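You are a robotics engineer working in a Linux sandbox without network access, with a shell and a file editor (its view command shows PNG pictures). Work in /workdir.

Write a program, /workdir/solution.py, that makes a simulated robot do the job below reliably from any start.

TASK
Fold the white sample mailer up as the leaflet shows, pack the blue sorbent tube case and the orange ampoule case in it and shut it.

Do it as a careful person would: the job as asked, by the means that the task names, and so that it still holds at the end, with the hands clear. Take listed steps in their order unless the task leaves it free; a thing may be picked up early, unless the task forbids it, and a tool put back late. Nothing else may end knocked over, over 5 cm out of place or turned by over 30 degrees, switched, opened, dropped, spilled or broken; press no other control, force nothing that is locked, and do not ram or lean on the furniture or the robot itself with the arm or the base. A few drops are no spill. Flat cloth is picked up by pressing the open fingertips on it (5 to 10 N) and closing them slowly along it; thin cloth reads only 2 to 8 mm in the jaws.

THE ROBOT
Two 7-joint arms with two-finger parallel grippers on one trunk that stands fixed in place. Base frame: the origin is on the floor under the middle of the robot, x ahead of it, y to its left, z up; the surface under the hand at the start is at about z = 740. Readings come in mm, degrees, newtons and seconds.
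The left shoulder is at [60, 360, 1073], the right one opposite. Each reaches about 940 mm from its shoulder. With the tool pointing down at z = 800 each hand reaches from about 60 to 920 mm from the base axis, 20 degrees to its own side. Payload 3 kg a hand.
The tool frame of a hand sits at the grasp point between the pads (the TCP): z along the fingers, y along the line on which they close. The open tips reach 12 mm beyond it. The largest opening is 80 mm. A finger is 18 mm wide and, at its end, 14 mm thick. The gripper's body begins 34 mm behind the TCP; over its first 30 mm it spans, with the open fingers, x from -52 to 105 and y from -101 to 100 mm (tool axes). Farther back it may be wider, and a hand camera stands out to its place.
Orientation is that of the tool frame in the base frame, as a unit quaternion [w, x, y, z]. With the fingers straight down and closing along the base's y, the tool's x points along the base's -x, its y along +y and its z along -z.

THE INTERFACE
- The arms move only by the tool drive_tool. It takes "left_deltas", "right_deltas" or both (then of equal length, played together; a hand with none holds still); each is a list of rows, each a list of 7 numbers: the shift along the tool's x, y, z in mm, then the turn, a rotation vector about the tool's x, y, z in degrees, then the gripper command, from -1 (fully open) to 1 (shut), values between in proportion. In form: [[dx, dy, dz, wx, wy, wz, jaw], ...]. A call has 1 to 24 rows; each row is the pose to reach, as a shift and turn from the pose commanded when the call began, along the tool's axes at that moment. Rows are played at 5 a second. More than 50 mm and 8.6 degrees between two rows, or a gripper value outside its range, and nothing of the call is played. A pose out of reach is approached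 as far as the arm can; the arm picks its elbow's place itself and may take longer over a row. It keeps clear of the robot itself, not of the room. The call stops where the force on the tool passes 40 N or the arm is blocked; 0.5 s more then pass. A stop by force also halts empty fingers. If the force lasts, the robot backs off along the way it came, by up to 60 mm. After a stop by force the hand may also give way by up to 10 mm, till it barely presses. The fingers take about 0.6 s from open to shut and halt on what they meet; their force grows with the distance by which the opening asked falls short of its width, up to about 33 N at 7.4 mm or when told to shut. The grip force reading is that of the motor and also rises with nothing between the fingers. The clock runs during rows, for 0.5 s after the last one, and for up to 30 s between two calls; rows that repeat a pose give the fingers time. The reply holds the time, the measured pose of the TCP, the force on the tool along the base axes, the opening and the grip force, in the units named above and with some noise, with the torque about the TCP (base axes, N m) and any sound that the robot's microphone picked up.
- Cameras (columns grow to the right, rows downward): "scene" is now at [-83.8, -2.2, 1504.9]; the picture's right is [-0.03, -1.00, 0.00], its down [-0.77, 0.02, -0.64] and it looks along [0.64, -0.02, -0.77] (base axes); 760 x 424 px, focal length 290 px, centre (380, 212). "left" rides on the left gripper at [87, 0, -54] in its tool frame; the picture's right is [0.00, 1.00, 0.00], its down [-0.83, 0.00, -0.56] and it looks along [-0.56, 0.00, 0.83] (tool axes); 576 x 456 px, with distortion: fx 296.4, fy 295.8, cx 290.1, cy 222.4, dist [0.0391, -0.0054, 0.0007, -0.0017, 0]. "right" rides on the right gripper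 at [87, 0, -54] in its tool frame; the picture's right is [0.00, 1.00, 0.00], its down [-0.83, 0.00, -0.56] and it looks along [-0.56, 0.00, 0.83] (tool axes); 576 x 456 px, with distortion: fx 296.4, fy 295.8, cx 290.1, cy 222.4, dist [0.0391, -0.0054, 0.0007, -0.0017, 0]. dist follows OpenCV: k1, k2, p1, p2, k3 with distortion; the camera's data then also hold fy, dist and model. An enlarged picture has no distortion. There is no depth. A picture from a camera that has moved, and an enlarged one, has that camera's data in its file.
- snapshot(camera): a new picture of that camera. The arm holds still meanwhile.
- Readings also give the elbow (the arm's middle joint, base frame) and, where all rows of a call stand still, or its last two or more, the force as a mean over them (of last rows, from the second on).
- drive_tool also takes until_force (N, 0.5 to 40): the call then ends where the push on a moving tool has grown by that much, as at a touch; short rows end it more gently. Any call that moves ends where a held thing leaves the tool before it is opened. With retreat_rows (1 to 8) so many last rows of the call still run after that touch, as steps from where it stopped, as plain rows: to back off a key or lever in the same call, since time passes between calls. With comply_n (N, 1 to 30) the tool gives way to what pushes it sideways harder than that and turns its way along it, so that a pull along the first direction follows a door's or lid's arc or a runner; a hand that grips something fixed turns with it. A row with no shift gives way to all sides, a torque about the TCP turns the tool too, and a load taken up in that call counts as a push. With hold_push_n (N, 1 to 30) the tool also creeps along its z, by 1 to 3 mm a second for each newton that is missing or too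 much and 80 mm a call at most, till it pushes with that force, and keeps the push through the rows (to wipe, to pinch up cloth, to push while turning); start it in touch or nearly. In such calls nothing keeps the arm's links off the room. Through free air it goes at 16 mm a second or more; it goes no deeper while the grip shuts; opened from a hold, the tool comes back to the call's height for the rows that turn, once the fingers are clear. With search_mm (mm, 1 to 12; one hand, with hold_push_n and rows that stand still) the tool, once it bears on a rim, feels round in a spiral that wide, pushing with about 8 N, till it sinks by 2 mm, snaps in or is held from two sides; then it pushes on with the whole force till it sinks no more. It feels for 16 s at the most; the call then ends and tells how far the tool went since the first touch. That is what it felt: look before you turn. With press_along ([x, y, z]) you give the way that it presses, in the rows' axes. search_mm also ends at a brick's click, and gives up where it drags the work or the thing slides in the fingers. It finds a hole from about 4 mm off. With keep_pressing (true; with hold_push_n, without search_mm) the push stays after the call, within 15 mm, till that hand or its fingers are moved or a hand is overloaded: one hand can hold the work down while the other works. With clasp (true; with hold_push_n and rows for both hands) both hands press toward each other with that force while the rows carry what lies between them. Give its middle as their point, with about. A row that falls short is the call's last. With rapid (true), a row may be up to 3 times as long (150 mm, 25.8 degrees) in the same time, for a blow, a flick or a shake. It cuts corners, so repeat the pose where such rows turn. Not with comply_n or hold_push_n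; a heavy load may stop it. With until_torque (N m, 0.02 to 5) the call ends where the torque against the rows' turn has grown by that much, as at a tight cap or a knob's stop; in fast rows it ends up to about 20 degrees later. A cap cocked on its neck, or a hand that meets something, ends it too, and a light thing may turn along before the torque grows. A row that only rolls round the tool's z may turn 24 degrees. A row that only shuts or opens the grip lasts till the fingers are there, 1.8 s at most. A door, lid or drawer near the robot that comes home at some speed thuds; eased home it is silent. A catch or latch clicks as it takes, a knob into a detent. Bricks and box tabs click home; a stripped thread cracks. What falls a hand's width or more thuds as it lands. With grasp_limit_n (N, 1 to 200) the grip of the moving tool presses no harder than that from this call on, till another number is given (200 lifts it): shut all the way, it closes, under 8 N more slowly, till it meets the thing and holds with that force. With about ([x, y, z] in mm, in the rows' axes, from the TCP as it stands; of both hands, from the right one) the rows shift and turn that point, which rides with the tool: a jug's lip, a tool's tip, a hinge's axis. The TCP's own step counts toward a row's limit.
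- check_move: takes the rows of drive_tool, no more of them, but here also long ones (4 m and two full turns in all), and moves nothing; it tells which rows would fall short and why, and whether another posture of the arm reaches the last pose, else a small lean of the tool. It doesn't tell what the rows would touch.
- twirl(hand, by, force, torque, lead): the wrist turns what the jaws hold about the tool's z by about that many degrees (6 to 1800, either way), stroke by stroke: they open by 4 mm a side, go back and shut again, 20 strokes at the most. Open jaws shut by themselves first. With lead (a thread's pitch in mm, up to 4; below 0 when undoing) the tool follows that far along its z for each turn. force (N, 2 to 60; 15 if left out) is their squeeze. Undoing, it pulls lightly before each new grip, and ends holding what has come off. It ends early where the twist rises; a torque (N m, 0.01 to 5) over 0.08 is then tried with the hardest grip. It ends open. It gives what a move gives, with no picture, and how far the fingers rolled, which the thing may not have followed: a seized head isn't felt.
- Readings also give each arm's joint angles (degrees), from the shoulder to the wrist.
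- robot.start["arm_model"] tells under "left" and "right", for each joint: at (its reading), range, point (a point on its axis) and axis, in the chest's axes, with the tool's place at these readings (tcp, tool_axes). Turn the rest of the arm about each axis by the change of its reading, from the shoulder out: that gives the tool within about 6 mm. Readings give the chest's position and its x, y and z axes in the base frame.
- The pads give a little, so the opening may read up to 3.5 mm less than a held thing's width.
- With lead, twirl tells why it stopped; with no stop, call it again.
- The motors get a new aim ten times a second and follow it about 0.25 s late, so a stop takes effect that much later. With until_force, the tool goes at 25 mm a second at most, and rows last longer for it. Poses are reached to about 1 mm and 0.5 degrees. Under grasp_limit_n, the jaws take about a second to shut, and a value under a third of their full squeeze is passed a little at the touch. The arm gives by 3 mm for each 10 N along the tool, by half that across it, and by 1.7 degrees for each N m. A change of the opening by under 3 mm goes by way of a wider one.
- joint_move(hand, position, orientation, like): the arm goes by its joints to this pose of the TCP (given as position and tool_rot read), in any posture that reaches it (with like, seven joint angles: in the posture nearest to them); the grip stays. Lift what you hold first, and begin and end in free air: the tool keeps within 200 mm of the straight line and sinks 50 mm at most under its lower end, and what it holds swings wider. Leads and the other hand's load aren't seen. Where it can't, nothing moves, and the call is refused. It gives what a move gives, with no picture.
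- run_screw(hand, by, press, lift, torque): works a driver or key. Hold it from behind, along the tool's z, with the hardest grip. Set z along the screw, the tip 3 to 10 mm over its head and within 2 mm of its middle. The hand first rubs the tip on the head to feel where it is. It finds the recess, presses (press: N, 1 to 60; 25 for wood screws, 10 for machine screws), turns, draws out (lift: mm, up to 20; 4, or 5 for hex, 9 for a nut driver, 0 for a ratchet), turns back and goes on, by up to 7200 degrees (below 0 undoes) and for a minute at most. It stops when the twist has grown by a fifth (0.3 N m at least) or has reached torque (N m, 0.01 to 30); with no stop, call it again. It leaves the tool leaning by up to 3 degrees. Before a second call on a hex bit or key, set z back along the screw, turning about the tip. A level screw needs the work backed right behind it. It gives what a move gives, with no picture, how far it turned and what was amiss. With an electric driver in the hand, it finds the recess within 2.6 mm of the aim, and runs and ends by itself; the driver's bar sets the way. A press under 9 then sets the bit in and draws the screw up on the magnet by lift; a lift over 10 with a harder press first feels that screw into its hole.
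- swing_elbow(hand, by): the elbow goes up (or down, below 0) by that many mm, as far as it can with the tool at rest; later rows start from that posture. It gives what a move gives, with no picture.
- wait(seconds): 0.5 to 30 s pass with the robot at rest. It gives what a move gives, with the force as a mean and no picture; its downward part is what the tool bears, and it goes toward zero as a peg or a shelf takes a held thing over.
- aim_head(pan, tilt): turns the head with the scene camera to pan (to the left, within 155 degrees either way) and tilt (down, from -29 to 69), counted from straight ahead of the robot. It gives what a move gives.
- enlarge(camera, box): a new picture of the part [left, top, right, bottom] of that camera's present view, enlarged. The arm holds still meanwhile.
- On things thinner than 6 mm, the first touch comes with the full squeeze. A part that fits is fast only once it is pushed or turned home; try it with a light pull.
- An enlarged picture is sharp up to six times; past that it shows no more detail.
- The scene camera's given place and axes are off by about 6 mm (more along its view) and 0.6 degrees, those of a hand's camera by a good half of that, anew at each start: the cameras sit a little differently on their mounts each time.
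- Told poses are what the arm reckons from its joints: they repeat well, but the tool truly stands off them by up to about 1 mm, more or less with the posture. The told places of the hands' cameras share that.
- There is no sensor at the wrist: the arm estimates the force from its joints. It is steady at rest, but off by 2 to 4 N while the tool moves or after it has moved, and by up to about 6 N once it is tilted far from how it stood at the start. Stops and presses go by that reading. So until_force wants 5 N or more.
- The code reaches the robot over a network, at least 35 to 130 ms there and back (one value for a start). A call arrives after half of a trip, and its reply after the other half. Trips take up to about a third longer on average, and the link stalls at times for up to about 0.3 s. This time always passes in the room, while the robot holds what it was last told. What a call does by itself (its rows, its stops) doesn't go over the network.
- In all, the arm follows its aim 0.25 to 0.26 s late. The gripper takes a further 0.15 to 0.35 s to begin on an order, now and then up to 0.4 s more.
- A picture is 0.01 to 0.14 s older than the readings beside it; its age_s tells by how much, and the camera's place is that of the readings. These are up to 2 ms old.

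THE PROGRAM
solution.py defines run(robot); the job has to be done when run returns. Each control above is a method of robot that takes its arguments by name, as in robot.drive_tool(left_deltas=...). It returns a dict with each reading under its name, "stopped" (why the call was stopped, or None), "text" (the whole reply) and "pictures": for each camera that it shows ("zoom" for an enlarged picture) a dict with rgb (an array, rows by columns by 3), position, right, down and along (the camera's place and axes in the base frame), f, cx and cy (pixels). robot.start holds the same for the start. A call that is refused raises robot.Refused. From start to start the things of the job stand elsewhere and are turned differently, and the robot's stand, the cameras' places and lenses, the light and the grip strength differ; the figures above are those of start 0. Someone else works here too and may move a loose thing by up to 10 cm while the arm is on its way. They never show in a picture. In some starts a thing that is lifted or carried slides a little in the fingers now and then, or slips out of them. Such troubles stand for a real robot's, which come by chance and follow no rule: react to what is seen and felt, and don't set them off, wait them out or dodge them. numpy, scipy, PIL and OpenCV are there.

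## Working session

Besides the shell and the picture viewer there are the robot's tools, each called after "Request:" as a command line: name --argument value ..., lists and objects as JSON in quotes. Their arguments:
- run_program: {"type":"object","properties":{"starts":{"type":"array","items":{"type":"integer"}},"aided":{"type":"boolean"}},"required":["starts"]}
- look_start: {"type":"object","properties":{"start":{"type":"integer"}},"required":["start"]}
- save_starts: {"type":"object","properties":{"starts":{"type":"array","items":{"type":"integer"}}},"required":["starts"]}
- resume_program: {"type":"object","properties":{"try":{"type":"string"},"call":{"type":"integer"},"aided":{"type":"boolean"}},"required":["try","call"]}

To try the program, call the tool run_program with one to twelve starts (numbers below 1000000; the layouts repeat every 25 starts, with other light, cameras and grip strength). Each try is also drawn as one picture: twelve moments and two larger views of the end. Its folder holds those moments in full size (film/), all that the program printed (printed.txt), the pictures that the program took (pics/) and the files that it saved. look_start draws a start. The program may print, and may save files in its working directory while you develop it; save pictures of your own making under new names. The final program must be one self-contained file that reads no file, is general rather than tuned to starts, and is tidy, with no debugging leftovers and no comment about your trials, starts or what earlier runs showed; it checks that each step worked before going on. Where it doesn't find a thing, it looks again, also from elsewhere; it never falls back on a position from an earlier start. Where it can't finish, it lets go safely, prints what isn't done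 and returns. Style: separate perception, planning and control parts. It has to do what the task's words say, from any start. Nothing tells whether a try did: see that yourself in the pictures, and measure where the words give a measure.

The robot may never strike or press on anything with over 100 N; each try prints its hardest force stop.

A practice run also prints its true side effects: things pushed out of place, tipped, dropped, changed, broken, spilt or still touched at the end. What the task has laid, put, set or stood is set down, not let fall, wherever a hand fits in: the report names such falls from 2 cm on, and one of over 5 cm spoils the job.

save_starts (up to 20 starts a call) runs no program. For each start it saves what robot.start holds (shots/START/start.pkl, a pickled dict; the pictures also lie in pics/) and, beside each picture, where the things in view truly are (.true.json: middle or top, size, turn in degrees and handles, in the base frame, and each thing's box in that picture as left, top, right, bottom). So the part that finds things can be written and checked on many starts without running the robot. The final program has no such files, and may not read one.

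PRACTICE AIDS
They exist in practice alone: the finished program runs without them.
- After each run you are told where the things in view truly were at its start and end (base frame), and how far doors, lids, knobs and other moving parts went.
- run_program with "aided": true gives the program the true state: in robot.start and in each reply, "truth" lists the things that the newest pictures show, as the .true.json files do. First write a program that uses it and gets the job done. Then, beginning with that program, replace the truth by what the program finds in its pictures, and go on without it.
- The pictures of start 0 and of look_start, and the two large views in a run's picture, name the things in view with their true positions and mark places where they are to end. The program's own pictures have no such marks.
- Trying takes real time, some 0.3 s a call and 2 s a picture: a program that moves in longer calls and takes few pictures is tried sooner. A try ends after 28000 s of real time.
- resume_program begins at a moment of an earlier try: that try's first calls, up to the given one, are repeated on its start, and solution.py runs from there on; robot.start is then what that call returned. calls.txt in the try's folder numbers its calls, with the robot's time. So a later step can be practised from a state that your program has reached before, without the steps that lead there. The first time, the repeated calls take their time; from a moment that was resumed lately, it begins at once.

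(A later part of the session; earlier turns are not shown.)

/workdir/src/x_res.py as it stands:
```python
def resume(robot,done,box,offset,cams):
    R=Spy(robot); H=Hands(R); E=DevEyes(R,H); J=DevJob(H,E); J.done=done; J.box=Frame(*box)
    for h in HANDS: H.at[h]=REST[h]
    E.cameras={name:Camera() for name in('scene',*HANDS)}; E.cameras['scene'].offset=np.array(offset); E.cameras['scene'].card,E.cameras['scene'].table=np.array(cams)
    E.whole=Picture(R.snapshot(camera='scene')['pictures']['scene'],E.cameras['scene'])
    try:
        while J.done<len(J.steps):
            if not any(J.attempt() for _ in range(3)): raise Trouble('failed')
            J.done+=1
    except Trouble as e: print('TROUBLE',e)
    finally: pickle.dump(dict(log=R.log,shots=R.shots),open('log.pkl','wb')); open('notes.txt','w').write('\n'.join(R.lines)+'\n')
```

```bash
cd /workdir && cat src/b_see.py src/b_table.py src/b_eyes.py
```

```text
# ---------------------------------------------------------------- perception

def sample(image, pixels):
    return ndimage.map_coordinates(image, np.moveaxis(pixels[..., ::-1], -1, 0), order=1)


def lattice(*lines):
    return np.stack(np.meshgrid(*lines, indexing='ij'), -1).reshape(-1, len(lines)).astype(float)


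class Camera:
    """What is learnt about a camera: how it sits on its mount (mm, degrees) and how it shows card and table."""

    def __init__(self):
        self.offset, self.card, self.table = np.zeros(6), None, None

    def learn_colours(self, colours):
        colours = colours[colours.min(1) > 0]
        hue = np.log(colours[:, 2] / colours[:, 0])
        bright = colours[:, 0] >= np.percentile(colours[:, 0], 88)
        self.card = np.median(colours[bright], 0)
        self.table = np.median(colours[hue > np.median(hue[bright]) + 0.15], 0)


class Picture:
    """An undistorted picture, and the rays from its camera."""

    def __init__(self, picture, camera):
        self.picture, self.camera = picture, camera
        self.rgb = cv2.GaussianBlur(np.asarray(picture['rgb'], np.float32), (0, 0), 0.9) + 4.0

    def stance(self, offset=None):
        offset = self.camera.offset if offset is None else offset
        axes = np.array([self.picture[name] for name in ('right', 'down', 'along')], float).T
        return self.picture['position'] + axes @ offset[:3], axes @ turn(offset[3:], 1.0)

    def pixels(self, points, offset=None):
        eye, axes = self.stance(offset)
        seen = (points - eye) @ axes
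        return seen[..., :2] / np.maximum(seen[..., 2:], 1.0) * self.picture['f'] + (self.picture['cx'], self.picture['cy'])

    def ground(self, pixels, height):
        eye, axes = self.stance()
        rays = np.c_[(pixels - vec(self.picture['cx'], self.picture['cy'])) / self.picture['f'], np.ones(len(pixels))] @ axes.T
        return eye + rays * ((height - eye[2]) / rays[:, 2:])

    def region(self, *solids):
        """The part of the picture that some convex solids take up."""
        mask = np.zeros(self.rgb.shape[:2], np.uint8)
        for corners in solids:
            cv2.fillConvexPoly(mask, cv2.convexHull(np.int32(self.pixels(corners) * 16)), 1, shift=4)
        return np.float32(mask)

    def patches(self, colour, purity=0.5):
        """The convex outlines of the blue or orange patches; a higher purity tells orange from brown cut edges."""
        red, green, blue = np.moveaxis(self.rgb, -1, 0)
        if colour == 'blue':
            mask = (blue > 1.25 * red) & (blue + red - 2 * green > 0.13 * blue + 6)
        else:
            mask = (red > (1 + purity) * blue) & (red > (1 + 0.45 * purity) * green)
        mask = cv2.morphologyEx(np.uint8(mask), cv2.MORPH_CLOSE, np.ones((5, 5), np.uint8))
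        hulls = [cv2.convexHull(outline) for outline in cv2.findContours(mask, cv2.RETR_EXTERNAL, cv2.CHAIN_APPROX_SIMPLE)[0]]
        return [hull[:, 0] for hull in sorted(hulls, key=cv2.contourArea, reverse=True) if cv2.contourArea(hull) > 40]


class View(Picture):
    """A picture of the mailer, sorted into table and card by its hue."""

    def __init__(self, picture, camera):
        super().__init__(picture, camera)
        if camera.card is None:
            spots = self.pixels(lattice(range(480, 900, 6), range(-450, 50, 6), [TABLE]))
            camera.learn_colours(np.stack([sample(self.rgb[..., k], spots) for k in range(3)], -1))
        red, _, blue = np.moveaxis(self.rgb / camera.card, -1, 0)
        table_red, _, table_blue = camera.table / camera.card
        self.hue = np.log(blue / red) / np.log(table_blue / table_red)
        self.tint = (blue - red) / (table_blue - table_red)
        self.table = np.float32((self.hue > 0.5) & (self.hue < 1.9) & (blue > 0.35 * table_blue) & (red < 1.7 * table_red))
        self.card = np.float32((np.abs(self.hue) < 0.5) & (red > 0.22))
        self.bare = np.maximum(self.table, (self.hue > 0.25) & (self.hue < 1.0) & (blue > 0.9 * table_blue))

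    def cover(self, shape, box):
        return self.region(*[box.world(np.vstack([corners + face * shape.normal[name] for face in (-CARD / 2, CARD / 2)]))
                             for name, corners in shape.corners.items()])

    def outline(self, shape, box, steady=True):
        """Points on the mailer's silhouette, with their outward normals in the picture."""
        chosen = shape.steady | (not steady)
        rim, thick = shape.rim[chosen], shape.rim_normal[chosen] * CARD / 2
        at, cover = self.pixels(box.world(rim)), self.cover(shape, box)
        along = self.pixels(box.world(rim + np.cross(shape.rim_outward[chosen], thick))) - at
        across = unit(along[:, ::-1] * (1, -1))
        thick = thick * np.sign(np.sum((self.pixels(box.world(rim + thick)) - at) * across, 1, keepdims=True))
        points, normals = np.vstack([rim + thick, rim - thick]), np.vstack([across, -across])
        at = self.pixels(box.world(points))
        free = sum(sample(cover, at + normals * step) for step in (2.5, 5, 8)) < 0.3
        free &= sample(cover, at - normals * 4) > 0.9
        return points[free], normals[free]

    def edges(self, shape, box, span):
        """Where the steady ones are met as a step from card to table, at most `span` pixels from where expected."""
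        points, normals = self.outline(shape, box)
        at, steps = self.pixels(box.world(points)), np.arange(-span, span + 0.1, 0.5)

        def profile(image, ahead):
            return sample(image, at[:, None] + normals[:, None] * (steps + ahead)[:, None])
        rise = np.maximum(np.maximum(profile(self.tint, 1), 0) - np.maximum(profile(self.tint, -1), 0), 0)
        rise *= (profile(self.hue, -3.5) < 0.5) & (profile(self.table, 4) > 0.5)
        weight = rise ** 2 * (np.abs(steps - steps[rise.argmax(1), None]) <= 1.5)
        found = rise.max(1) > 0.2
        shift = (weight @ steps)[found] / weight.sum(1)[found]
        return points[found], normals[found], at[found] + normals[found] * shift[:, None]

    def holes(self, shape, box, depth):
        """The share of the steady outline that has bare table `depth` pixels inside it."""
        points, normals = self.outline(shape, box)
        return np.sum(sample(self.table, self.pixels(box.world(points)) - depth * normals) > 0.5) / max(1, len(points))

    def agreement(self, shape, box):
        """The share of the steady outline that is seen in place, and that of holes."""
        return len(self.edges(shape, box, 1.0)[0]) / max(1, len(self.outline(shape, box)[0])), self.holes(shape, box, 4)

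    def change(self, before, after, box, spots):
        """Of the table's spots that only one of two shapes hides, the share that speaks for the second."""
        pixels = self.pixels(spots)
        old, new = self.cover(before, box), self.cover(after, box)
        telling = sample(ndimage.minimum_filter(np.abs(new - old), 7), pixels) > 0.9
        right = (sample(self.bare, pixels) > 0.5) != (sample(new, pixels) > 0.5)
        return right[telling].mean() if telling.sum() > 20 else 1.0


def search_mailer(view, shape, guess, shift, swing):
    """The place within `shift` mm and `swing` degrees of a guess at which card and table match the picture best."""
    rim, normals = view.outline(shape, guess, steady=False)
    eye, axes = view.stance()
    outward = unit(normals @ axes[:, :2].T) @ guess.R
    points = np.vstack([rim[::3] + outward[::3] * depth for depth in (-20, -6, 6, 14)])
    weights = np.repeat([1, 1, -1, -1], len(rim[::3]))
    image = cv2.GaussianBlur(view.card - view.table, (0, 0), 2.0)
    for step, angle in ((12.0, 5.0), (4.0, 1.5), (1.0, 0.5)):
        line = np.arange(-np.ceil(shift / step), np.ceil(shift / step) + 1) * step
        places, best = guess.o + lattice(line, line, [0.0]), []
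        for yaw in guess.yaw + np.arange(-np.ceil(swing / angle), np.ceil(swing / angle) + 1) * angle:
            scores = sample(image, view.pixels(places[:, None] + points @ turn(Z, yaw).T)) @ weights
            best.append((scores.max(), *places[scores.argmax(), :2], yaw))
        guess, shift, swing = Frame(*max(best)[1:]), step, angle
    return guess


def fit_mailer(view, shape, box):
    """Draws a near guess onto the edges in the picture."""
    for span in (6.0, 3.0, 2.0):
        points, normals, met = view.edges(shape, box, span)

        def misses(change):
            return np.r_[np.sum((view.pixels(box.moved(*change[:2], 0, change[2]).world(points)) - met) * normals, 1),
                         change * (0.2, 0.2, 0.4)]
        change = least_squares(misses, np.zeros(3), loss='cauchy', f_scale=0.7).x
        box = box.moved(*change[:2], 0, change[2])
    return box


def match_mailer(view, shape, guess, shift, swing):
    """A fit from the guess, unless one from a search round it is clearly better; with its agreement."""
    near, far = [(place, *view.agreement(shape, place)) for place in (
        fit_mailer(view, shape, guess), fit_mailer(view, shape, search_mailer(view, shape, guess, shift, swing)))]
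    return far if far[1] - 5 * far[2] > near[1] - 5 * near[2] + 0.04 else near


def fit_cameras(views, guess):
    """Finds where the flat blank lies, and how the scene camera (first view) and the hand's sit on their mounts."""
    flat, spread = Shape(), np.r_[6.0, 6.0, 14.0, [0.6] * 3, 3.5, 3.5, 7.0, [0.35] * 3]
    places = [fit_mailer(view, flat, search_mailer(view, flat, guess, 36, 6)) for view in views]
    state = np.r_[places[-1].place(), np.zeros(12)]
    for span in (5.0, 4.0, 2.5):
        matches = [view.edges(flat, place, span) for view, place in zip(views, places)]

        def misses(state):
            place, offsets = Frame(*state[:3]), [state[3:9]] + [state[9:]] * (len(views) - 1)
            return np.concatenate([np.sum((view.pixels(place.world(points), offset) - met) * normals, 1)
                                   for view, (points, normals, met), offset in zip(views, matches, offsets)]
                                  + [state[3:] / spread])
        state = least_squares(misses, state, loss='soft_l1', f_scale=1.0).x
        places, views[0].camera.offset, views[1].camera.offset = [Frame(*state[:3])] * len(views), state[3:9], state[9:]
    return places[0]


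def fit_case(picture, colour):
    """A case's place. Its outline cast on the planes of its foot and of its top overlaps in its footprint."""
    for outline in picture.patches(colour):
        foot, top = (np.float32(picture.ground(outline, TRAY + height)[:, :2]) for height in (0.0, CASE_HEIGHT))
        area, footprint = cv2.intersectConvexConvex(foot, top)
        if area > 0:
            middle, (length, width), yaw = cv2.minAreaRect(footprint)
            if np.abs(vec(max(length, width), min(length, width)) - CASES[colour]).max() < 8 and area > 0.8 * length * width:
                return Frame(*middle, yaw + 90 * (width > length), TRAY)
    return None


class Bench:
    """A map of the table: how far each spot is from the cases, the tray and taller things, and inside the edge."""
    CELL, CORNER = 5.0, vec(150, -950)

    def __init__(self):
        x, y = np.mgrid[:220, :330] * self.CELL + self.CORNER[:, None, None]
        self.spots = np.stack([x, y, np.full_like(x, TABLE)], -1)
        self.things, self.low = np.zeros((2, *x.shape), bool)
        self.top, self.maps = None, {}

    def update(self, view, shape, box, cases):
        pixels = view.pixels(self.spots)
        bare = ndimage.binary_opening(sample(view.bare, pixels) > 0.5, iterations=2)
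        covered = sample(ndimage.maximum_filter(view.cover(shape, box), 11), pixels) > 0.5
        if self.top is None:
            self.top = self._table_top(bare)
        self.things = np.where(covered, self.things, ~bare & ndimage.binary_erosion(self.top, iterations=8))
        self.measure(cases)

    @staticmethod
    def _table_top(bare):
        rows, columns = bare[bare.sum(1) > 80], bare[:, bare.sum(0) > 30]
        front, right, left = (int(np.median(part.argmax(1))) for part in (columns.T, rows, rows[:, ::-1]))
        top = np.zeros_like(bare)
        top[front:, right:top.shape[1] - left] = True
        return top

    def measure(self, cases):
        things = ndimage.binary_opening(self.things, iterations=2)
        nearest = np.full(things.shape, 1000.0)
        for case in cases:
            nearest = np.minimum(nearest, np.linalg.norm(self.spots - case.o, axis=-1))
        self.low |= nearest < 125
        self.maps = {'case': nearest, 'tray': self._depth(~(things & self.low)) - 8.0,
                     'tall': self._depth(~(things & ~self.low)), 'edge': self._depth(self.top) - 15.0}

    def _depth(self, region):
        region = region.copy()
        region[0, 0] = False
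        return self.CELL * (ndimage.distance_transform_edt(region) - ndimage.distance_transform_edt(~region))

    def free_spots(self):
        return self.spots[self.top & ~ndimage.binary_dilation(self.things, iterations=2)]

    def room(self, kind, points, places):
        """The least room that points of the mailer's frame have, for each of its places (x, y, yaw)."""
        turned = np.exp(1j * np.radians(places[..., 2:])) * (points[:, 0] + 1j * points[:, 1])
        cells = [np.clip(np.rint((places[..., k, None] + part - self.CORNER[k]) / self.CELL), 0, size - 1).astype(int)
                 for k, (part, size) in enumerate(zip((turned.real, turned.imag), self.top.shape))]
        return self.maps[kind][cells[0], cells[1]].min(-1)


class Eyes:
    """Takes the pictures and reads the places of the things from them."""

    def __init__(self, robot, hands):
        self.robot, self.hands = robot, hands
        self.cameras, self.whole = {}, None

    def enlarge(self, camera, box=(0, 0, 576, 456), kind=View):
        return kind(self.robot.enlarge(camera=camera, box=[int(side) for side in box])['pictures']['zoom'], self.cameras[camera])

    def zoom(self, points, margin=0.0):
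        pixels = self.whole.pixels(np.vstack([points + corner for corner in lattice([-margin, margin], [-margin, margin], [0])]))
        last = np.array(self.whole.rgb.shape[1::-1]) - 1
        return self.enlarge('scene', [*np.clip(pixels.min(0), 0, last - 20), *np.clip(pixels.max(0) + 1, 20, last)])

    def overview(self):
        return self.zoom(lattice([280, 1100], [-680, 420], [TABLE]))

    def close_up(self, box, *shapes, margin=40.0):
        return self.zoom(box.world(np.vstack([shape.rim for shape in shapes])), margin)

    def find_blank(self):
        """Finds the flat blank, if need be with the head turned otherwise, and learns about the cameras from it."""
        for pan, tilt in ((-8, 48), (-14, 44), (-2, 52), (-8, 48)):
            self.cameras = {name: Camera() for name in ('scene', *HANDS)}
            self.robot.aim_head(pan=pan, tilt=tilt)
            self.whole = Picture(self.robot.snapshot(camera='scene')['pictures']['scene'], self.cameras['scene'])
            with suppress(Trouble):
                return self.calibrate(search_mailer(self.overview(), Shape(), Frame(620, -200, 0), 260, 180))
        raise Trouble('the flat mailer was not found')

    def calibrate(self, box):
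        """Compares the scene camera's view of the blank with three from the right hand."""
        flat, views = Shape(), []
        box = self.mailer(flat, box)
        for heading in (150, 235, 320):
            above = box.world((0, 50, 250)) + 60 * vec(cosd(heading), sind(heading), 0)
            self.hands.travel('right', Pose(above, attitude(heading, -12), 80), 950)
            self.hands.wait(0.5)
            views.append(self.enlarge('right'))
        self.hands.rest()
        views.insert(0, self.close_up(box, flat))
        moved = np.linalg.norm(match_mailer(views[0], flat, box, 36, 6)[0].o - box.o)
        found = fit_cameras(views, box)
        if moved > 4.0 or min(view.agreement(flat, found)[0] for view in views) < 0.45:
            raise Trouble('the views of the blank do not agree')
        return found

    def mailer(self, shape, box):
        """The mailer's place, with the hands out of the way; looked for farther off if it is not where expected."""
        for shift, swing in ((16, 6), (130, 35), (260, 180)):
            found, seen, holes = match_mailer(self.close_up(box, shape, margin=shift + 24), shape, box, shift, swing)
            if shift > 16:
                found, seen, holes = match_mailer(self.close_up(found, shape), shape, found, 16, 6)
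            if seen > 0.2 and holes < 0.06:
                return found
        raise Trouble('the mailer is not seen in the shape that it should have')

    def glance(self, shape, box):
        """Makes sure, with a hand over the mailer, that it still lies where it did."""
        if self.close_up(box, shape).holes(shape, box, 8) > 0.05:
            raise Trouble('the mailer is not where it was')

    def case(self, colour, view):
        """A case on the table, from its patch in an overview, or else from the left hand's camera."""
        for outline in view.patches(colour):
            spots = view.ground(outline, TRAY)
            label = np.average(view.card, weights=view.region(spots) + 1e-9)
            if 40 < np.ptp(spots, axis=0).max() < 170 and label > 0.08:
                found = fit_case(self.zoom(spots, 60), colour)
                if found:
                    return found
        for x, y in ((600, 180), (740, 150), (600, -20)):
            self.hands.travel('left', Pose((x, y, 1000), attitude(120, -20), 80), 1000)
            found = self.case_below(colour)
            if found:
                self.hands.rest()
                return found
        raise Trouble(f'the {colour} case was not found')

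    def case_below(self, colour):
        return fit_case(self.enlarge('left', kind=Picture), colour)

    def packed(self, colour, box):
        """Whether a case is seen to lie in the box."""
        view = self.zoom(box.world(lattice([-90, 90], [-54, 54], [0, 60])), 20)
        for outline in view.patches(colour, purity=0.85):
            top = box.local(view.ground(outline, TABLE + level(colour) + CASE_HEIGHT))[:, :2]
            middle, (length, width) = (top.min(0) + top.max(0)) / 2, np.ptp(top, axis=0)
            if (np.abs(middle) < (48, 36)).all() and length > 50 and width > 15:
                return True
        return False

    def shut(self, shape, box):
        """Whether the front wall's dark cut edge shows, with the lid's bright top right behind it."""
        def light(v, heights):
            spots = lattice(np.r_[-70:-24:3, 25:71:3], [v], heights)
            return np.median(sample(view.rgb[..., 2], view.pixels(box.world(spots))).reshape(-1, len(heights)).min(1))
        view = self.close_up(box, shape)
        wall, edge, top = light(-55, [45]), light(-54, np.arange(54, 67, 0.5)), light(-43, [62])
        return edge < 0.7 * wall and top > 1.1 * wall
```

```bash
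cd /workdir && diff src_051/d_moves.py src/d_moves.py; ls dev runs | tail -80; cat dev/fl.py; python3 dev/fl.py 54
```

```text
20c20
<         box = look(box)
---
>         look()
24d23
<         return box
39c38
<         box = look(box)
---
>         look()
43d41
<         return box
46c44
<         box = self.take(hands, box, look)
---
>         self.take(hands, box, look)
48c46
<         return box
---
>         look()
78c76
<     box = grip.take(hands, box, look)
---
>     grip.take(hands, box, look)
96c94
<     box = look(box)
---
>     look()
99c97
<     return look(box)
---
>     look()
142c140
<     box = press_floor(hands, 'right', box, look, 1, 20)
---
>     press_floor(hands, 'right', box, look, 1, 20)
164c162
<     box = press_floor(hands, 'left', box, look, -1, 15)
---
>     press_floor(hands, 'left', box, look, -1, 15)
206c204
<         box = look(grip.hold(hands, box, look))
---
>         grip.hold(hands, box, look)
247c245,246
<     hands.travel(hand, first.shifted(60 * out + forward), 880)
---
>     hands.travel(hand, Pose(hands.at[hand].p, box.R @ sided(hand, 268), 0), 880)
>     hands.move(hand, first.shifted(60 * out + forward))
390c389,390
<         work(hands, 'right', look(grip.hold(hands, box, look)))
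---
>         grip.hold(hands, box, look)
>         work(hands, 'right', box)
410c410
<     box = look(box)
---
>     look()
413c413
<     box = look(box)
---
>     look()
432a433,441
> def slide_case(hands, pose, way):
>     """Slides a case by the shut fingertips on its top."""
>     hands.travel('left', pose.shifted(Z * 30), 880)
>     hands.lower('left', pose.shifted(Z * 5))
>     hands.press('left', pose.shifted(Z * -3))
>     hands.move('left', pose.shifted(way - Z * 3), step=4)
>     hands.lift('left', 30)
> 
> 
442c451,456
<     hands.lower('left', pose.opened(0))
---
>     """A case that has slid in the fingers may touch down a little early."""
>     try:
>         hands.lower('left', pose.opened(0))
>     except Trouble:
>         if hands.at['left'].p[2] > pose.p[2] + 15:
>             raise
447,448c461,462
< def stow(hands, box, look, level=CARD, width=46.0, roll=0.0):
<     """Carries a case over the side wall and lays it at the height `level`, rolled so that the hand clears the lid."""
---
> def stow(hands, box, look, colour='blue', roll=0.0):
>     """Carries a case over the side wall and lays it in the box, rolled so that the hand clears the lid."""
450,451c464,465
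<         return box.pose((u, 4, max(18 - 0.7 * roll, level + 10) + rise), attitude(180, 0, roll), 0)
<     roll = min(roll, -7.0)
---
>         return box.pose((u, 4, max(18 - 0.7 * roll, level(colour) + 10) + rise), attitude(180, 0, roll), 0)
>     roll, width = min(roll, -7.0), CASES[colour][1]
454c468
<     box = look(box)
---
>     look()
456d469
<     hands.move('left', at(0, 60))
016_start22
017_start22
018_start22
019_start22
020_start22
021_start10
022_start10
023_start10
024_start0
025_start0
026_start0
027_start0
028_start0
029_start0
030_start0
031_start0
032_start0
033_start0
034_start0
035_start0
036_start0
037_start0
038_start0
039_start0
040_start0
041_start0
042_start0
043_start11
043_start17
044_start18
044_start26
044_start27
044_start31
044_start38
044_start40
045_start0
046_start0
046_start1
046_start11
046_start13
046_start16
046_start2
046_start21
046_start24
046_start3
046_start6
046_start7
046_start9
047_start0
047_start24
048_start24
049_start16
049_start24
050_start18
050_start2
050_start31
050_start63
050_start7
051_start50
051_start51
051_start52
051_start53
051_start54
051_start55
051_start57
051_start58
052_start57
053_start57
054_start56
054_start59
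054_start61
054_start62
054_start64
054_start66
054_start67
054_start69
054_start70
054_start71
054_start72
054_start83
import sys,glob,pickle,numpy as np
for d in sorted(glob.glob('/workdir/runs/0[4-9]*_start*')):
    if int(d.split('/')[-1][:3])<int(sys.argv[1]): continue
    try: D=pickle.load(open(d+'/log.pkl','rb'))
    except Exception: continue
    out={}
    for r in D['log']:
        for h in('left','right'):
            q=np.array(r[h+'_joint angles'])
            if abs(q[4])>110 or abs(q[6])>160: out.setdefault((r['tag'],h[0]),[]).append((r['n'],*np.round(q[4:]).astype(int).tolist()))
    print(d.split('/')[-1],{k:(len(v),max(v,key=lambda t:abs(t[1]))) for k,v in out.items()})
054_start56 {('blue case', 'l'): (5, (386, -5, 26, -162))}
054_start59 {('right ears', 'r'): (16, (208, 163, -32, -175))}
054_start61 {('front wall', 'r'): (8, (25, -20, -26, -170)), ('left ears', 'r'): (34, (206, 61, 46, -165)), ('left ears', 'l'): (7, (221, -156, 7, -100)), ('right ears', 'r'): (5, (278, 122, 5, -131)), ('left side wall', 'r'): (21, (344, 65, 49, -167)), ('left side wall', 'l'): (16, (347, -164, -33, -139))}
054_start62 {}
054_start64 {('right ears', 'r'): (15, (193, 163, -33, -173))}
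054_start66 {('right ears', 'r'): (12, (179, 164, -33, -178))}
054_start67 {}
054_start69 {}
054_start70 {('right ears', 'r'): (15, (204, 163, -32, -172))}
054_start71 {}
054_start72 {('right ears', 'r'): (16, (197, 164, -33, -176))}
054_start83 {}
```

```bash
cd /workdir && cat dev/dry2.py dev/pl.py dev/lg.py dev/rs.py dev/sm.py; cat runs/054_start61/notes.txt | head -120
```

```text
# offline dry run of the whole job on a layout, with numeric IK and clearances
import sys; sys.path.insert(0,'/workdir/dev')
import dry,geo
from pl import *
SHORT={'front':'F','back':'B','lid':'L','tuck':'T'}
def ang(shape): return {SHORT.get(k) or ''.join(w[0] for w in k.split()):v for k,v in shape.angles.items()}
class F2(dry.Fake):
    def joint_move(s,hand,position,orientation,like):
        s.q[hand]=geo.ARM[hand].ik(np.array(position),DOWN,like)[0]; return s.reply()
class H2(Hands):
    def lag(s,h): return np.full(3,np.nan)
    def expect(s,*a): pass
    def expect_click(s,*a): pass
    def _note(s,r): s.reply=r; s.clicks+=1
SKIP={'front wall':'F lfe rfe','back wall':'B L T lw rw lbe rbe','left ears':'lfe lbe','right ears':'rfe rbe','right side wall':'ro rt ri rfe rbe','left side wall':'lo lt li lfe lbe','left wing':'lw','right wing':'rw','tuck flap':'L T lw rw','lid':'L T lw rw lo lt li lfe lbe'}
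P=Planner(list_steps(),None)
for s in map(int,sys.argv[1:]):
    out,track,cases=plan(s,P); print(out); r=F2(); H=H2(r); H.rest(); r.worst={}
    for k,g,box,end in track:
        st=P.steps[k]; r.B=box; r.ang=None if g else ang(st.before); r.skip=SKIP.get(st.name,'').split()
        if g: shift_mailer(H,box,lambda b:b,g,end)
        elif st.act is stow:
            n=int(st.name.startswith('o')); c,w=cases[n],(46,44)[n]; c.o[2]=744; p,roll=plan_grasp(c,w); print('   grasp',c.place(),wrist_angles('left',p),p.p[2].round(1))
            H.travel('left',p.shifted(Z*70).opened(80),880); pick_up(H,p,w); stow(H,box,lambda b:b,2.8+16*n,w,roll)
        else: st.act(H,box,lambda b:b)
        r.ang=None if g else ang(st.after); H.rest(); r.flush('  '+st.name+(' shift' if g else ''))
import sys,pickle,glob,time,json
exec(''.join(open(f'/workdir/src/{n}.py').read() for n in('a_base','b_model','b_see','b_table','c_hands','d_moves','e_plan','f_steps')))
from PIL import Image
from lay import L
np.set_printoptions(precision=1,suppress=True,linewidth=200)
def fake_bench(s):
    T=L[s]; v=View(pickle.load(open(f"/workdir/shots/{s}/start.pkl","rb"))["pictures"]["scene"],Camera())
    F=lambda t:Frame(*t['centre'][:2],t['yaw']); box=F(T['white sample mailer']); cases=[F(T[n]) for n in('blue sorbent tube case','orange ampoule case')]
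    b=Bench(); b.update(v,Shape(),box,cases)
    tray=Frame(*((cases[0].o+cases[1].o)/2)[:2],cases[0].yaw); q=np.abs(tray.local(b.spots))
    edge=b.spots[b.top[:,160].argmax(),0,0]
    b.things=((q[...,0]<78)&(q[...,1]<98))|((b.spots[...,0]>edge+555)&(b.spots[...,1]<10)); b.measure(cases)
    return b,box,cases,edge
def plan(s,P=None,show=False):
    b,box,cases,edge=fake_bench(s); P.bench=b; P.costs=None; out=f'{s} edge {edge:.0f} {box.place().round()}'; track=[]
    for k,st in enumerate(P.steps):
        for _ in range(4):
            goal,worse=P.station(k,box)
            if worse<=st.shift_cost: break
            g,end=P.first_leg(st,box,goal)
            way=np.array([box.toward(end,t).place() for t in np.linspace(0,1,12)])
            out+=f' |{k}{g.hand[0]}>{tuple(int(v) for v in end.place())} c{Demand(st.before).cost(b,way[1:]).max():.0f} s{strain(g.hand,[g.pose(ORIGIN),g.pose(ORIGIN,150)],way).max():.0f}'
            track.append((k,g,box,end)); box=end
        c=P.demands[k].cost(b,box.place()[None])[0]; track.append((k,None,box,box))
        if c>1:
            D=P.demands[k]; p=box.place()[None]
            out+=f' [{k}:{c:.0f} '+' '.join(f'{n}{b.room(m,pts,p)[0]:.0f}' for n,m,pts,lim in(('tr','tray',D.low,12),('ta','tall',D.high,22),('e','edge',D.borne,8),('o','edge',D.flat,-80)) if b.room(m,pts,p)[0]<lim)+''.join(f' {h[0]}{strain(h,q,p)[0]:.0f}' for h,q in D.poses.items() if strain(h,q,p)[0]>.7)+']'
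    return out,track,cases
if __name__=='__main__':
    t=time.time(); P=Planner(list_steps(),None); print(time.time()-t)
    for s in (list(map(int,sys.argv[1:])) or range(25)):
        print(plan(s,P)[0].replace(', ',','))
    print(time.time()-t)
import sys,glob,pickle,numpy as np
np.set_printoptions(precision=1,suppress=True,linewidth=200)
exec(open('/workdir/src/a_base.py').read())
d=glob.glob(f'/workdir/runs/{sys.argv[1]}*')[0]; D=pickle.load(open(d+'/log.pkl','rb')); a,b=int(sys.argv[2]),int(sys.argv[3])
for r in D['log']:
    if a<=r['n']<=b:
        S=[s for s in D['shots'] if s['n']<r['n'] and 'true' in s]; B=Frame(*S[-1]['true']) if S else Frame(0,0,0)
        t=''
        for h in HANDS:
            w,x,y,z=r[h+'_tool_rot']; R=Rotation.from_quat([x,y,z,w]).as_matrix(); p=np.array(r[h+'_position'])
            if p[2]<1030: t+=f" {h[0]}{B.local(p+12*R[:,2])} F{np.array(r[h+'_force'])@B.R} g{r[h+'_finger_gap']:.1f}"+(f" q{np.round(r[h+'_joint angles']).astype(int)}" if len(sys.argv)>4 else '')
        print(r['n'],f"{r['t']:.0f}",t,'STOP' if r['stopped'] else '')
# rs.py RUN_startN CALL STEP : builds solution.py to resume there
exec(open('/workdir/dev/ld.py').read())
D=load(sys.argv[1]); view(D,D['shots'][1]); C=D['cams']['scene']; s=[s for s in D['shots'] if s['n']<=int(sys.argv[2])+1 and 'found' in s][-1]
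open('/workdir/src/x_tmp.py','w').write(open('/workdir/src/x_res.py').read()+f"def run(robot): resume(robot,{sys.argv[3]},{s['found'].tolist()},{D['offset'].tolist()},{[C.card.tolist(),C.table.tolist()]})\n")
os.system('/workdir/mk.sh x_tmp.py')
import sys,glob,pickle,re
for d in sorted(glob.glob(f'/workdir/runs/{sys.argv[1]}_*'),key=lambda s:int(s.split('start')[-1])):
    if len(sys.argv)>2 and d.split('start')[-1] not in sys.argv[2:]: continue
    D=pickle.load(open(d+'/log.pkl','rb')); print('==',d.split('/')[-1]); seen=set()
    for r in D['log']:
        for l in r['text'].split('\n'):
            if 'out of reach' in l or l.startswith('stopped'):
                k=l[:80]
                if k in seen: continue
                seen.add(k); print(' ',r['n'],r['tag'],':',re.sub(r'\(the readings.*','',l).replace('approached as far as the arm can','').replace('the force on the tool passed its limit','force')[:260])
[8] mailer moved [-11.7   2.7  -0.7] err [-30.2  15.4  -0.1] agree [0.39, 0.01]
[19] cal moved [ 18.7 -13.4  -0.5] err [ 0.3 -0.3  0.2] agree [0.38, 0.01]
[20] mailer moved [-0. -0. -0.] err [ 0.3 -0.4  0.1] agree [0.91, 0.01]
[22] case blue [602.3  16.7 137. ] err [-0.4 -2.1] -0.0
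[23] case orange [544.9 -44.5 136.9] err [ 0.2 -1.8] -0.1
[23] shift right [ 608. -310. -167.] [ 580. -300. -180.]
[26] glance moved [0. 0. 0.] err [ 0.4 -0.3  0.2] agree [0, 0]
[30] > right hand out of reach, approached as far as the arm can: row 5 (row 5: joint 6 at its end (1 is at the shoul
[39] mailer moved [-6.   0.5  2. ] err [ 0.2 -0.5  0.2] agree [0.88, 0.01]
[42] glance moved [0. 0. 0.] err [ 0.3 -0.5  0.1] agree [0, 0]
[45] glance moved [0. 0. 0.] err [ 0.3 -0.6  0.1] agree [0, 0]
[46] > left hand out of reach, approached as far as the arm can: row 17 (row 17: the arm would meet the other arm; sh
[54] t=96 front wall no BAD F28 F=0
[55] mailer moved [ 0.   2.2 -0. ] err [ 0.5 -0.2  0.1] agree [0.87, 0.01]
[58] glance moved [0. 0. 0.] err [ 0.5 -0.3  0.1] agree [0, 0]
[61] glance moved [0. 0. 0.] err [ 0.5 -0.3  0.1] agree [0, 0]
[62] > left hand out of reach, approached as far as the arm can: row 17 (row 17: the arm would meet the other arm; sh
[65] > left hand out of reach, approached as far as the arm can: row 5 (row 5: the arm would meet the other arm; shor
[66] > left hand out of reach, approached as far as the arm can: row 1 (row 1: the arm would meet the other arm; shor
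[67] > left hand out of reach, approached as far as the arm can: row 2 (row 2: the arm would meet the other arm; shor
[68] > left hand out of reach, approached as far as the arm can: row 1 (row 1: the arm would meet the other arm; shor
[69] > left hand out of reach, approached as far as the arm can: row 1 (row 1: the arm would meet the other arm; shor
[70] > left hand out of reach, approached as far as the arm can: row 2 (row 2: the arm would meet the other arm; shor
[71] > left hand out of reach, approached as far as the arm can: row 1 (row 1: the arm would meet the other arm; shor
[72] > left hand out of reach, approached as far as the arm can: row 1 (row 1: the arm would meet the other arm; shor
[73] > left hand out of reach, approached as far as the arm can: row 1 (row 1: the arm would meet the other arm; shor
[74] > left hand out of reach, approached as far as the arm can: row 1 (row 1: the arm would meet the other arm; shor
[76] > left hand out of reach, approached as far as the arm can: row 4 (row 4: the arm would meet the other arm; shor
[83] t=141 front wall no BAD F27 F=0
[84] mailer moved [-0.2  1.3  0. ] err [ 0.3 -0.1  0.1] agree [0.88, 0.01]
[87] glance moved [0. 0. 0.] err [ 0.3 -0.   0.1] agree [0, 0]
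[90] glance moved [0. 0. 0.] err [ 0.4 -0.   0.1] agree [0, 0]
[91] > left hand out of reach, approached as far as the arm can: row 17 (row 17: the arm would meet the other arm; sh
[92] > left hand out of reach, approached as far as the arm can: row 1 (row 1: the arm would meet the other arm; shor
[100] t=172 front wall no BAD F28 F=0
[101] mailer moved [-0.1  1.7  0. ] err [ 0.6 -0.3  0.1] agree [0.88, 0.01]
[104] glance moved [0. 0. 0.] err [ 0.5 -0.3  0.1] agree [0, 0]
[107] glance moved [0. 0. 0.] err [ 0.5 -0.3  0.1] agree [0, 0]
[115] > left hand out of reach, approached as far as the arm can: row 17 (row 17: the arm would meet the other arm; sh
[130] mailer moved [-1.6  2.2 -0.2] err [ 0.4 -0.2  0.1] agree [0.61, 0.0]
[131] change 1.00
[131] t=236 front wall ok  F29 F=83
[132] mailer moved [-0.1  0.1  0. ] err [ 0.3 -0.2  0.1] agree [0.62, 0.0]
[133] shift right [ 588. -308. -178.] [ 620. -200. -170.]
[135] glance moved [0. 0. 0.] err [ 0.3 -0.2  0.1] agree [0, 0]
[143] mailer moved [ 1.   1.1 -0.3] err [0.9 0.2 0.1] agree [0.72, 0.0]
[146] glance moved [0. 0. 0.] err [0.9 0.1 0.1] agree [0, 0]
[149] glance moved [0. 0. 0.] err [ 0.8 -0.3  0. ] agree [0, 0]
[175] mailer moved [-1.2  0.1  0.3] err [ 0.5 -0.4  0.2] agree [0.55, 0.0]
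[176] change 0.89
[176] t=349 back wall ok  F21 B=90 rbe=-19
[177] mailer moved [0. 0. 0.] err [ 0.5 -0.3  0.2] agree [0.62, 0.0]
[178] shift right [ 620. -201. -170.] [ 512. -446. -104.]
[180] glance moved [0. 0. 0.] err [ 0.5 -0.1  0.1] agree [0, 0]
[191] mailer moved [-0.  -0.1 -0.4] err [-0.6  0.   0. ] agree [0.62, 0.01]
[192] shift right [ 512. -446. -104.] [ 500. -340.  -80.]
[194] glance moved [0. 0. 0.] err [-0.5 -0.   0. ] agree [0, 0]
[202] mailer moved [ 0.8 -0.1 -0.4] err [-0.1  0.3  0. ] agree [0.72, 0.0]
[205] glance moved [0. 0. 0.] err [-0.1  0.3  0. ] agree [0, 0]
[209] glance moved [0. 0. 0.] err [-0.6 -0.6  0.5] agree [0, 0]
[246] mailer moved [ 0.8  1.  -0.3] err [0.1 0.1 0.2] agree [0.74, 0.0]
[247] change 1.00
[247] t=509 left ears ok  F10 B=78 rbe=-19 lfe=88
[248] mailer moved [-0.1 -0.   0. ] err [-0.1  0.1  0.2] agree [0.76, 0.0]
[251] glance moved [0. 0. 0.] err [0.1 0.2 0.1] agree [0, 0]
[255] glance moved [0. 0. 0.] err [0.2 0.3 0.1] agree [0, 0]
[288] mailer moved [-0.6  0.2 -0.1] err [-0.2  0.2 -0.1] agree [0.84, 0.0]
[289] change 1.00
[289] t=602 right ears ok  F5 B=79 rfe=86 rbe=83
[290] mailer moved [ 0.   0.1 -0. ] err [-0.2  0.2 -0.1] agree [0.84, 0.0]
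[293] glance moved [0. 0. 0.] err [-0.3  0.3  0.1] agree [0, 0]
[297] glance moved [0. 0. 0.] err [-0.3  0.3 -0.1] agree [0, 0]
[315] > heard: click, click
[325] mailer moved [-0.6  0.4 -0. ] err [-0.2 -0.2  0.1] agree [1.0, 0.0]
[326] change 1.00
[326] t=668 right side wall ok  F24 F=88 B=86 ro=90 rt=90 ri=89
[327] mailer moved [-0.  0.  0.] err [-0.2 -0.2  0.1] agree [1.0, 0.0]
[330] glance moved [0. 0. 0.] err [-0.2 -0.2  0.1] agree [0, 0]
[334] glance moved [0. 0. 0.] err [-1.8 -0.4  0.6] agree [0, 0]
[346] > left hand out of reach, approached as far as the arm can: row 5 (row 5: joint 6 at its end (1 is at the should
[347] > left hand out of reach, approached as far as the arm can: row 1 (row 1: joint 5, 6 at its end (1 is at the sho
[352] > left hand out of reach, approached as far as the arm can: row 2 (row 2: joint 5, 6 at its end (1 is at the sho
[354] > left hand out of reach, approached as far as the arm can: row 1 (row 1: joint 5, 6 at its end (1 is at the sho
[355] > left hand out of reach, approached as far as the arm can: row 1 (row 1: joint 5, 6 at its end (1 is at the sho
[356] > left hand out of reach, approached as far as the arm can: row 1 (row 1: joint 5, 6 at its end (1 is at the sho
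[358] t=734 left side wall no BAD F9 F=88 B=86 lbe=81 lo=0
[359] match 16 [0.65, 0.29]
[360] match 130 [0.67, 0.26]
[361] match 16 [0.64, 0.28]
[362] match 260 [0.69, 0.25]
[363] match 16 [0.64, 0.28]
[363] t=734 left side wall no  F0 F=88 B=89
[364] match 16 [0.65, 0.29]
[365] match 130 [0.67, 0.26]
[366] match 16 [0.65, 0.28]
[367] match 260 [0.68, 0.25]
[368] match 16 [0.65, 0.28]
[368] t=734 left side wall no  F0 F=88 B=89
[369] match 16 [0.64, 0.29]
[370] match 130 [0.67, 0.26]
[371] match 16 [0.65, 0.28]
[372] match 260 [0.69, 0.25]
[373] match 16 [0.65, 0.28]
[373] t=734 left side wall no  F0 F=88 B=89
```

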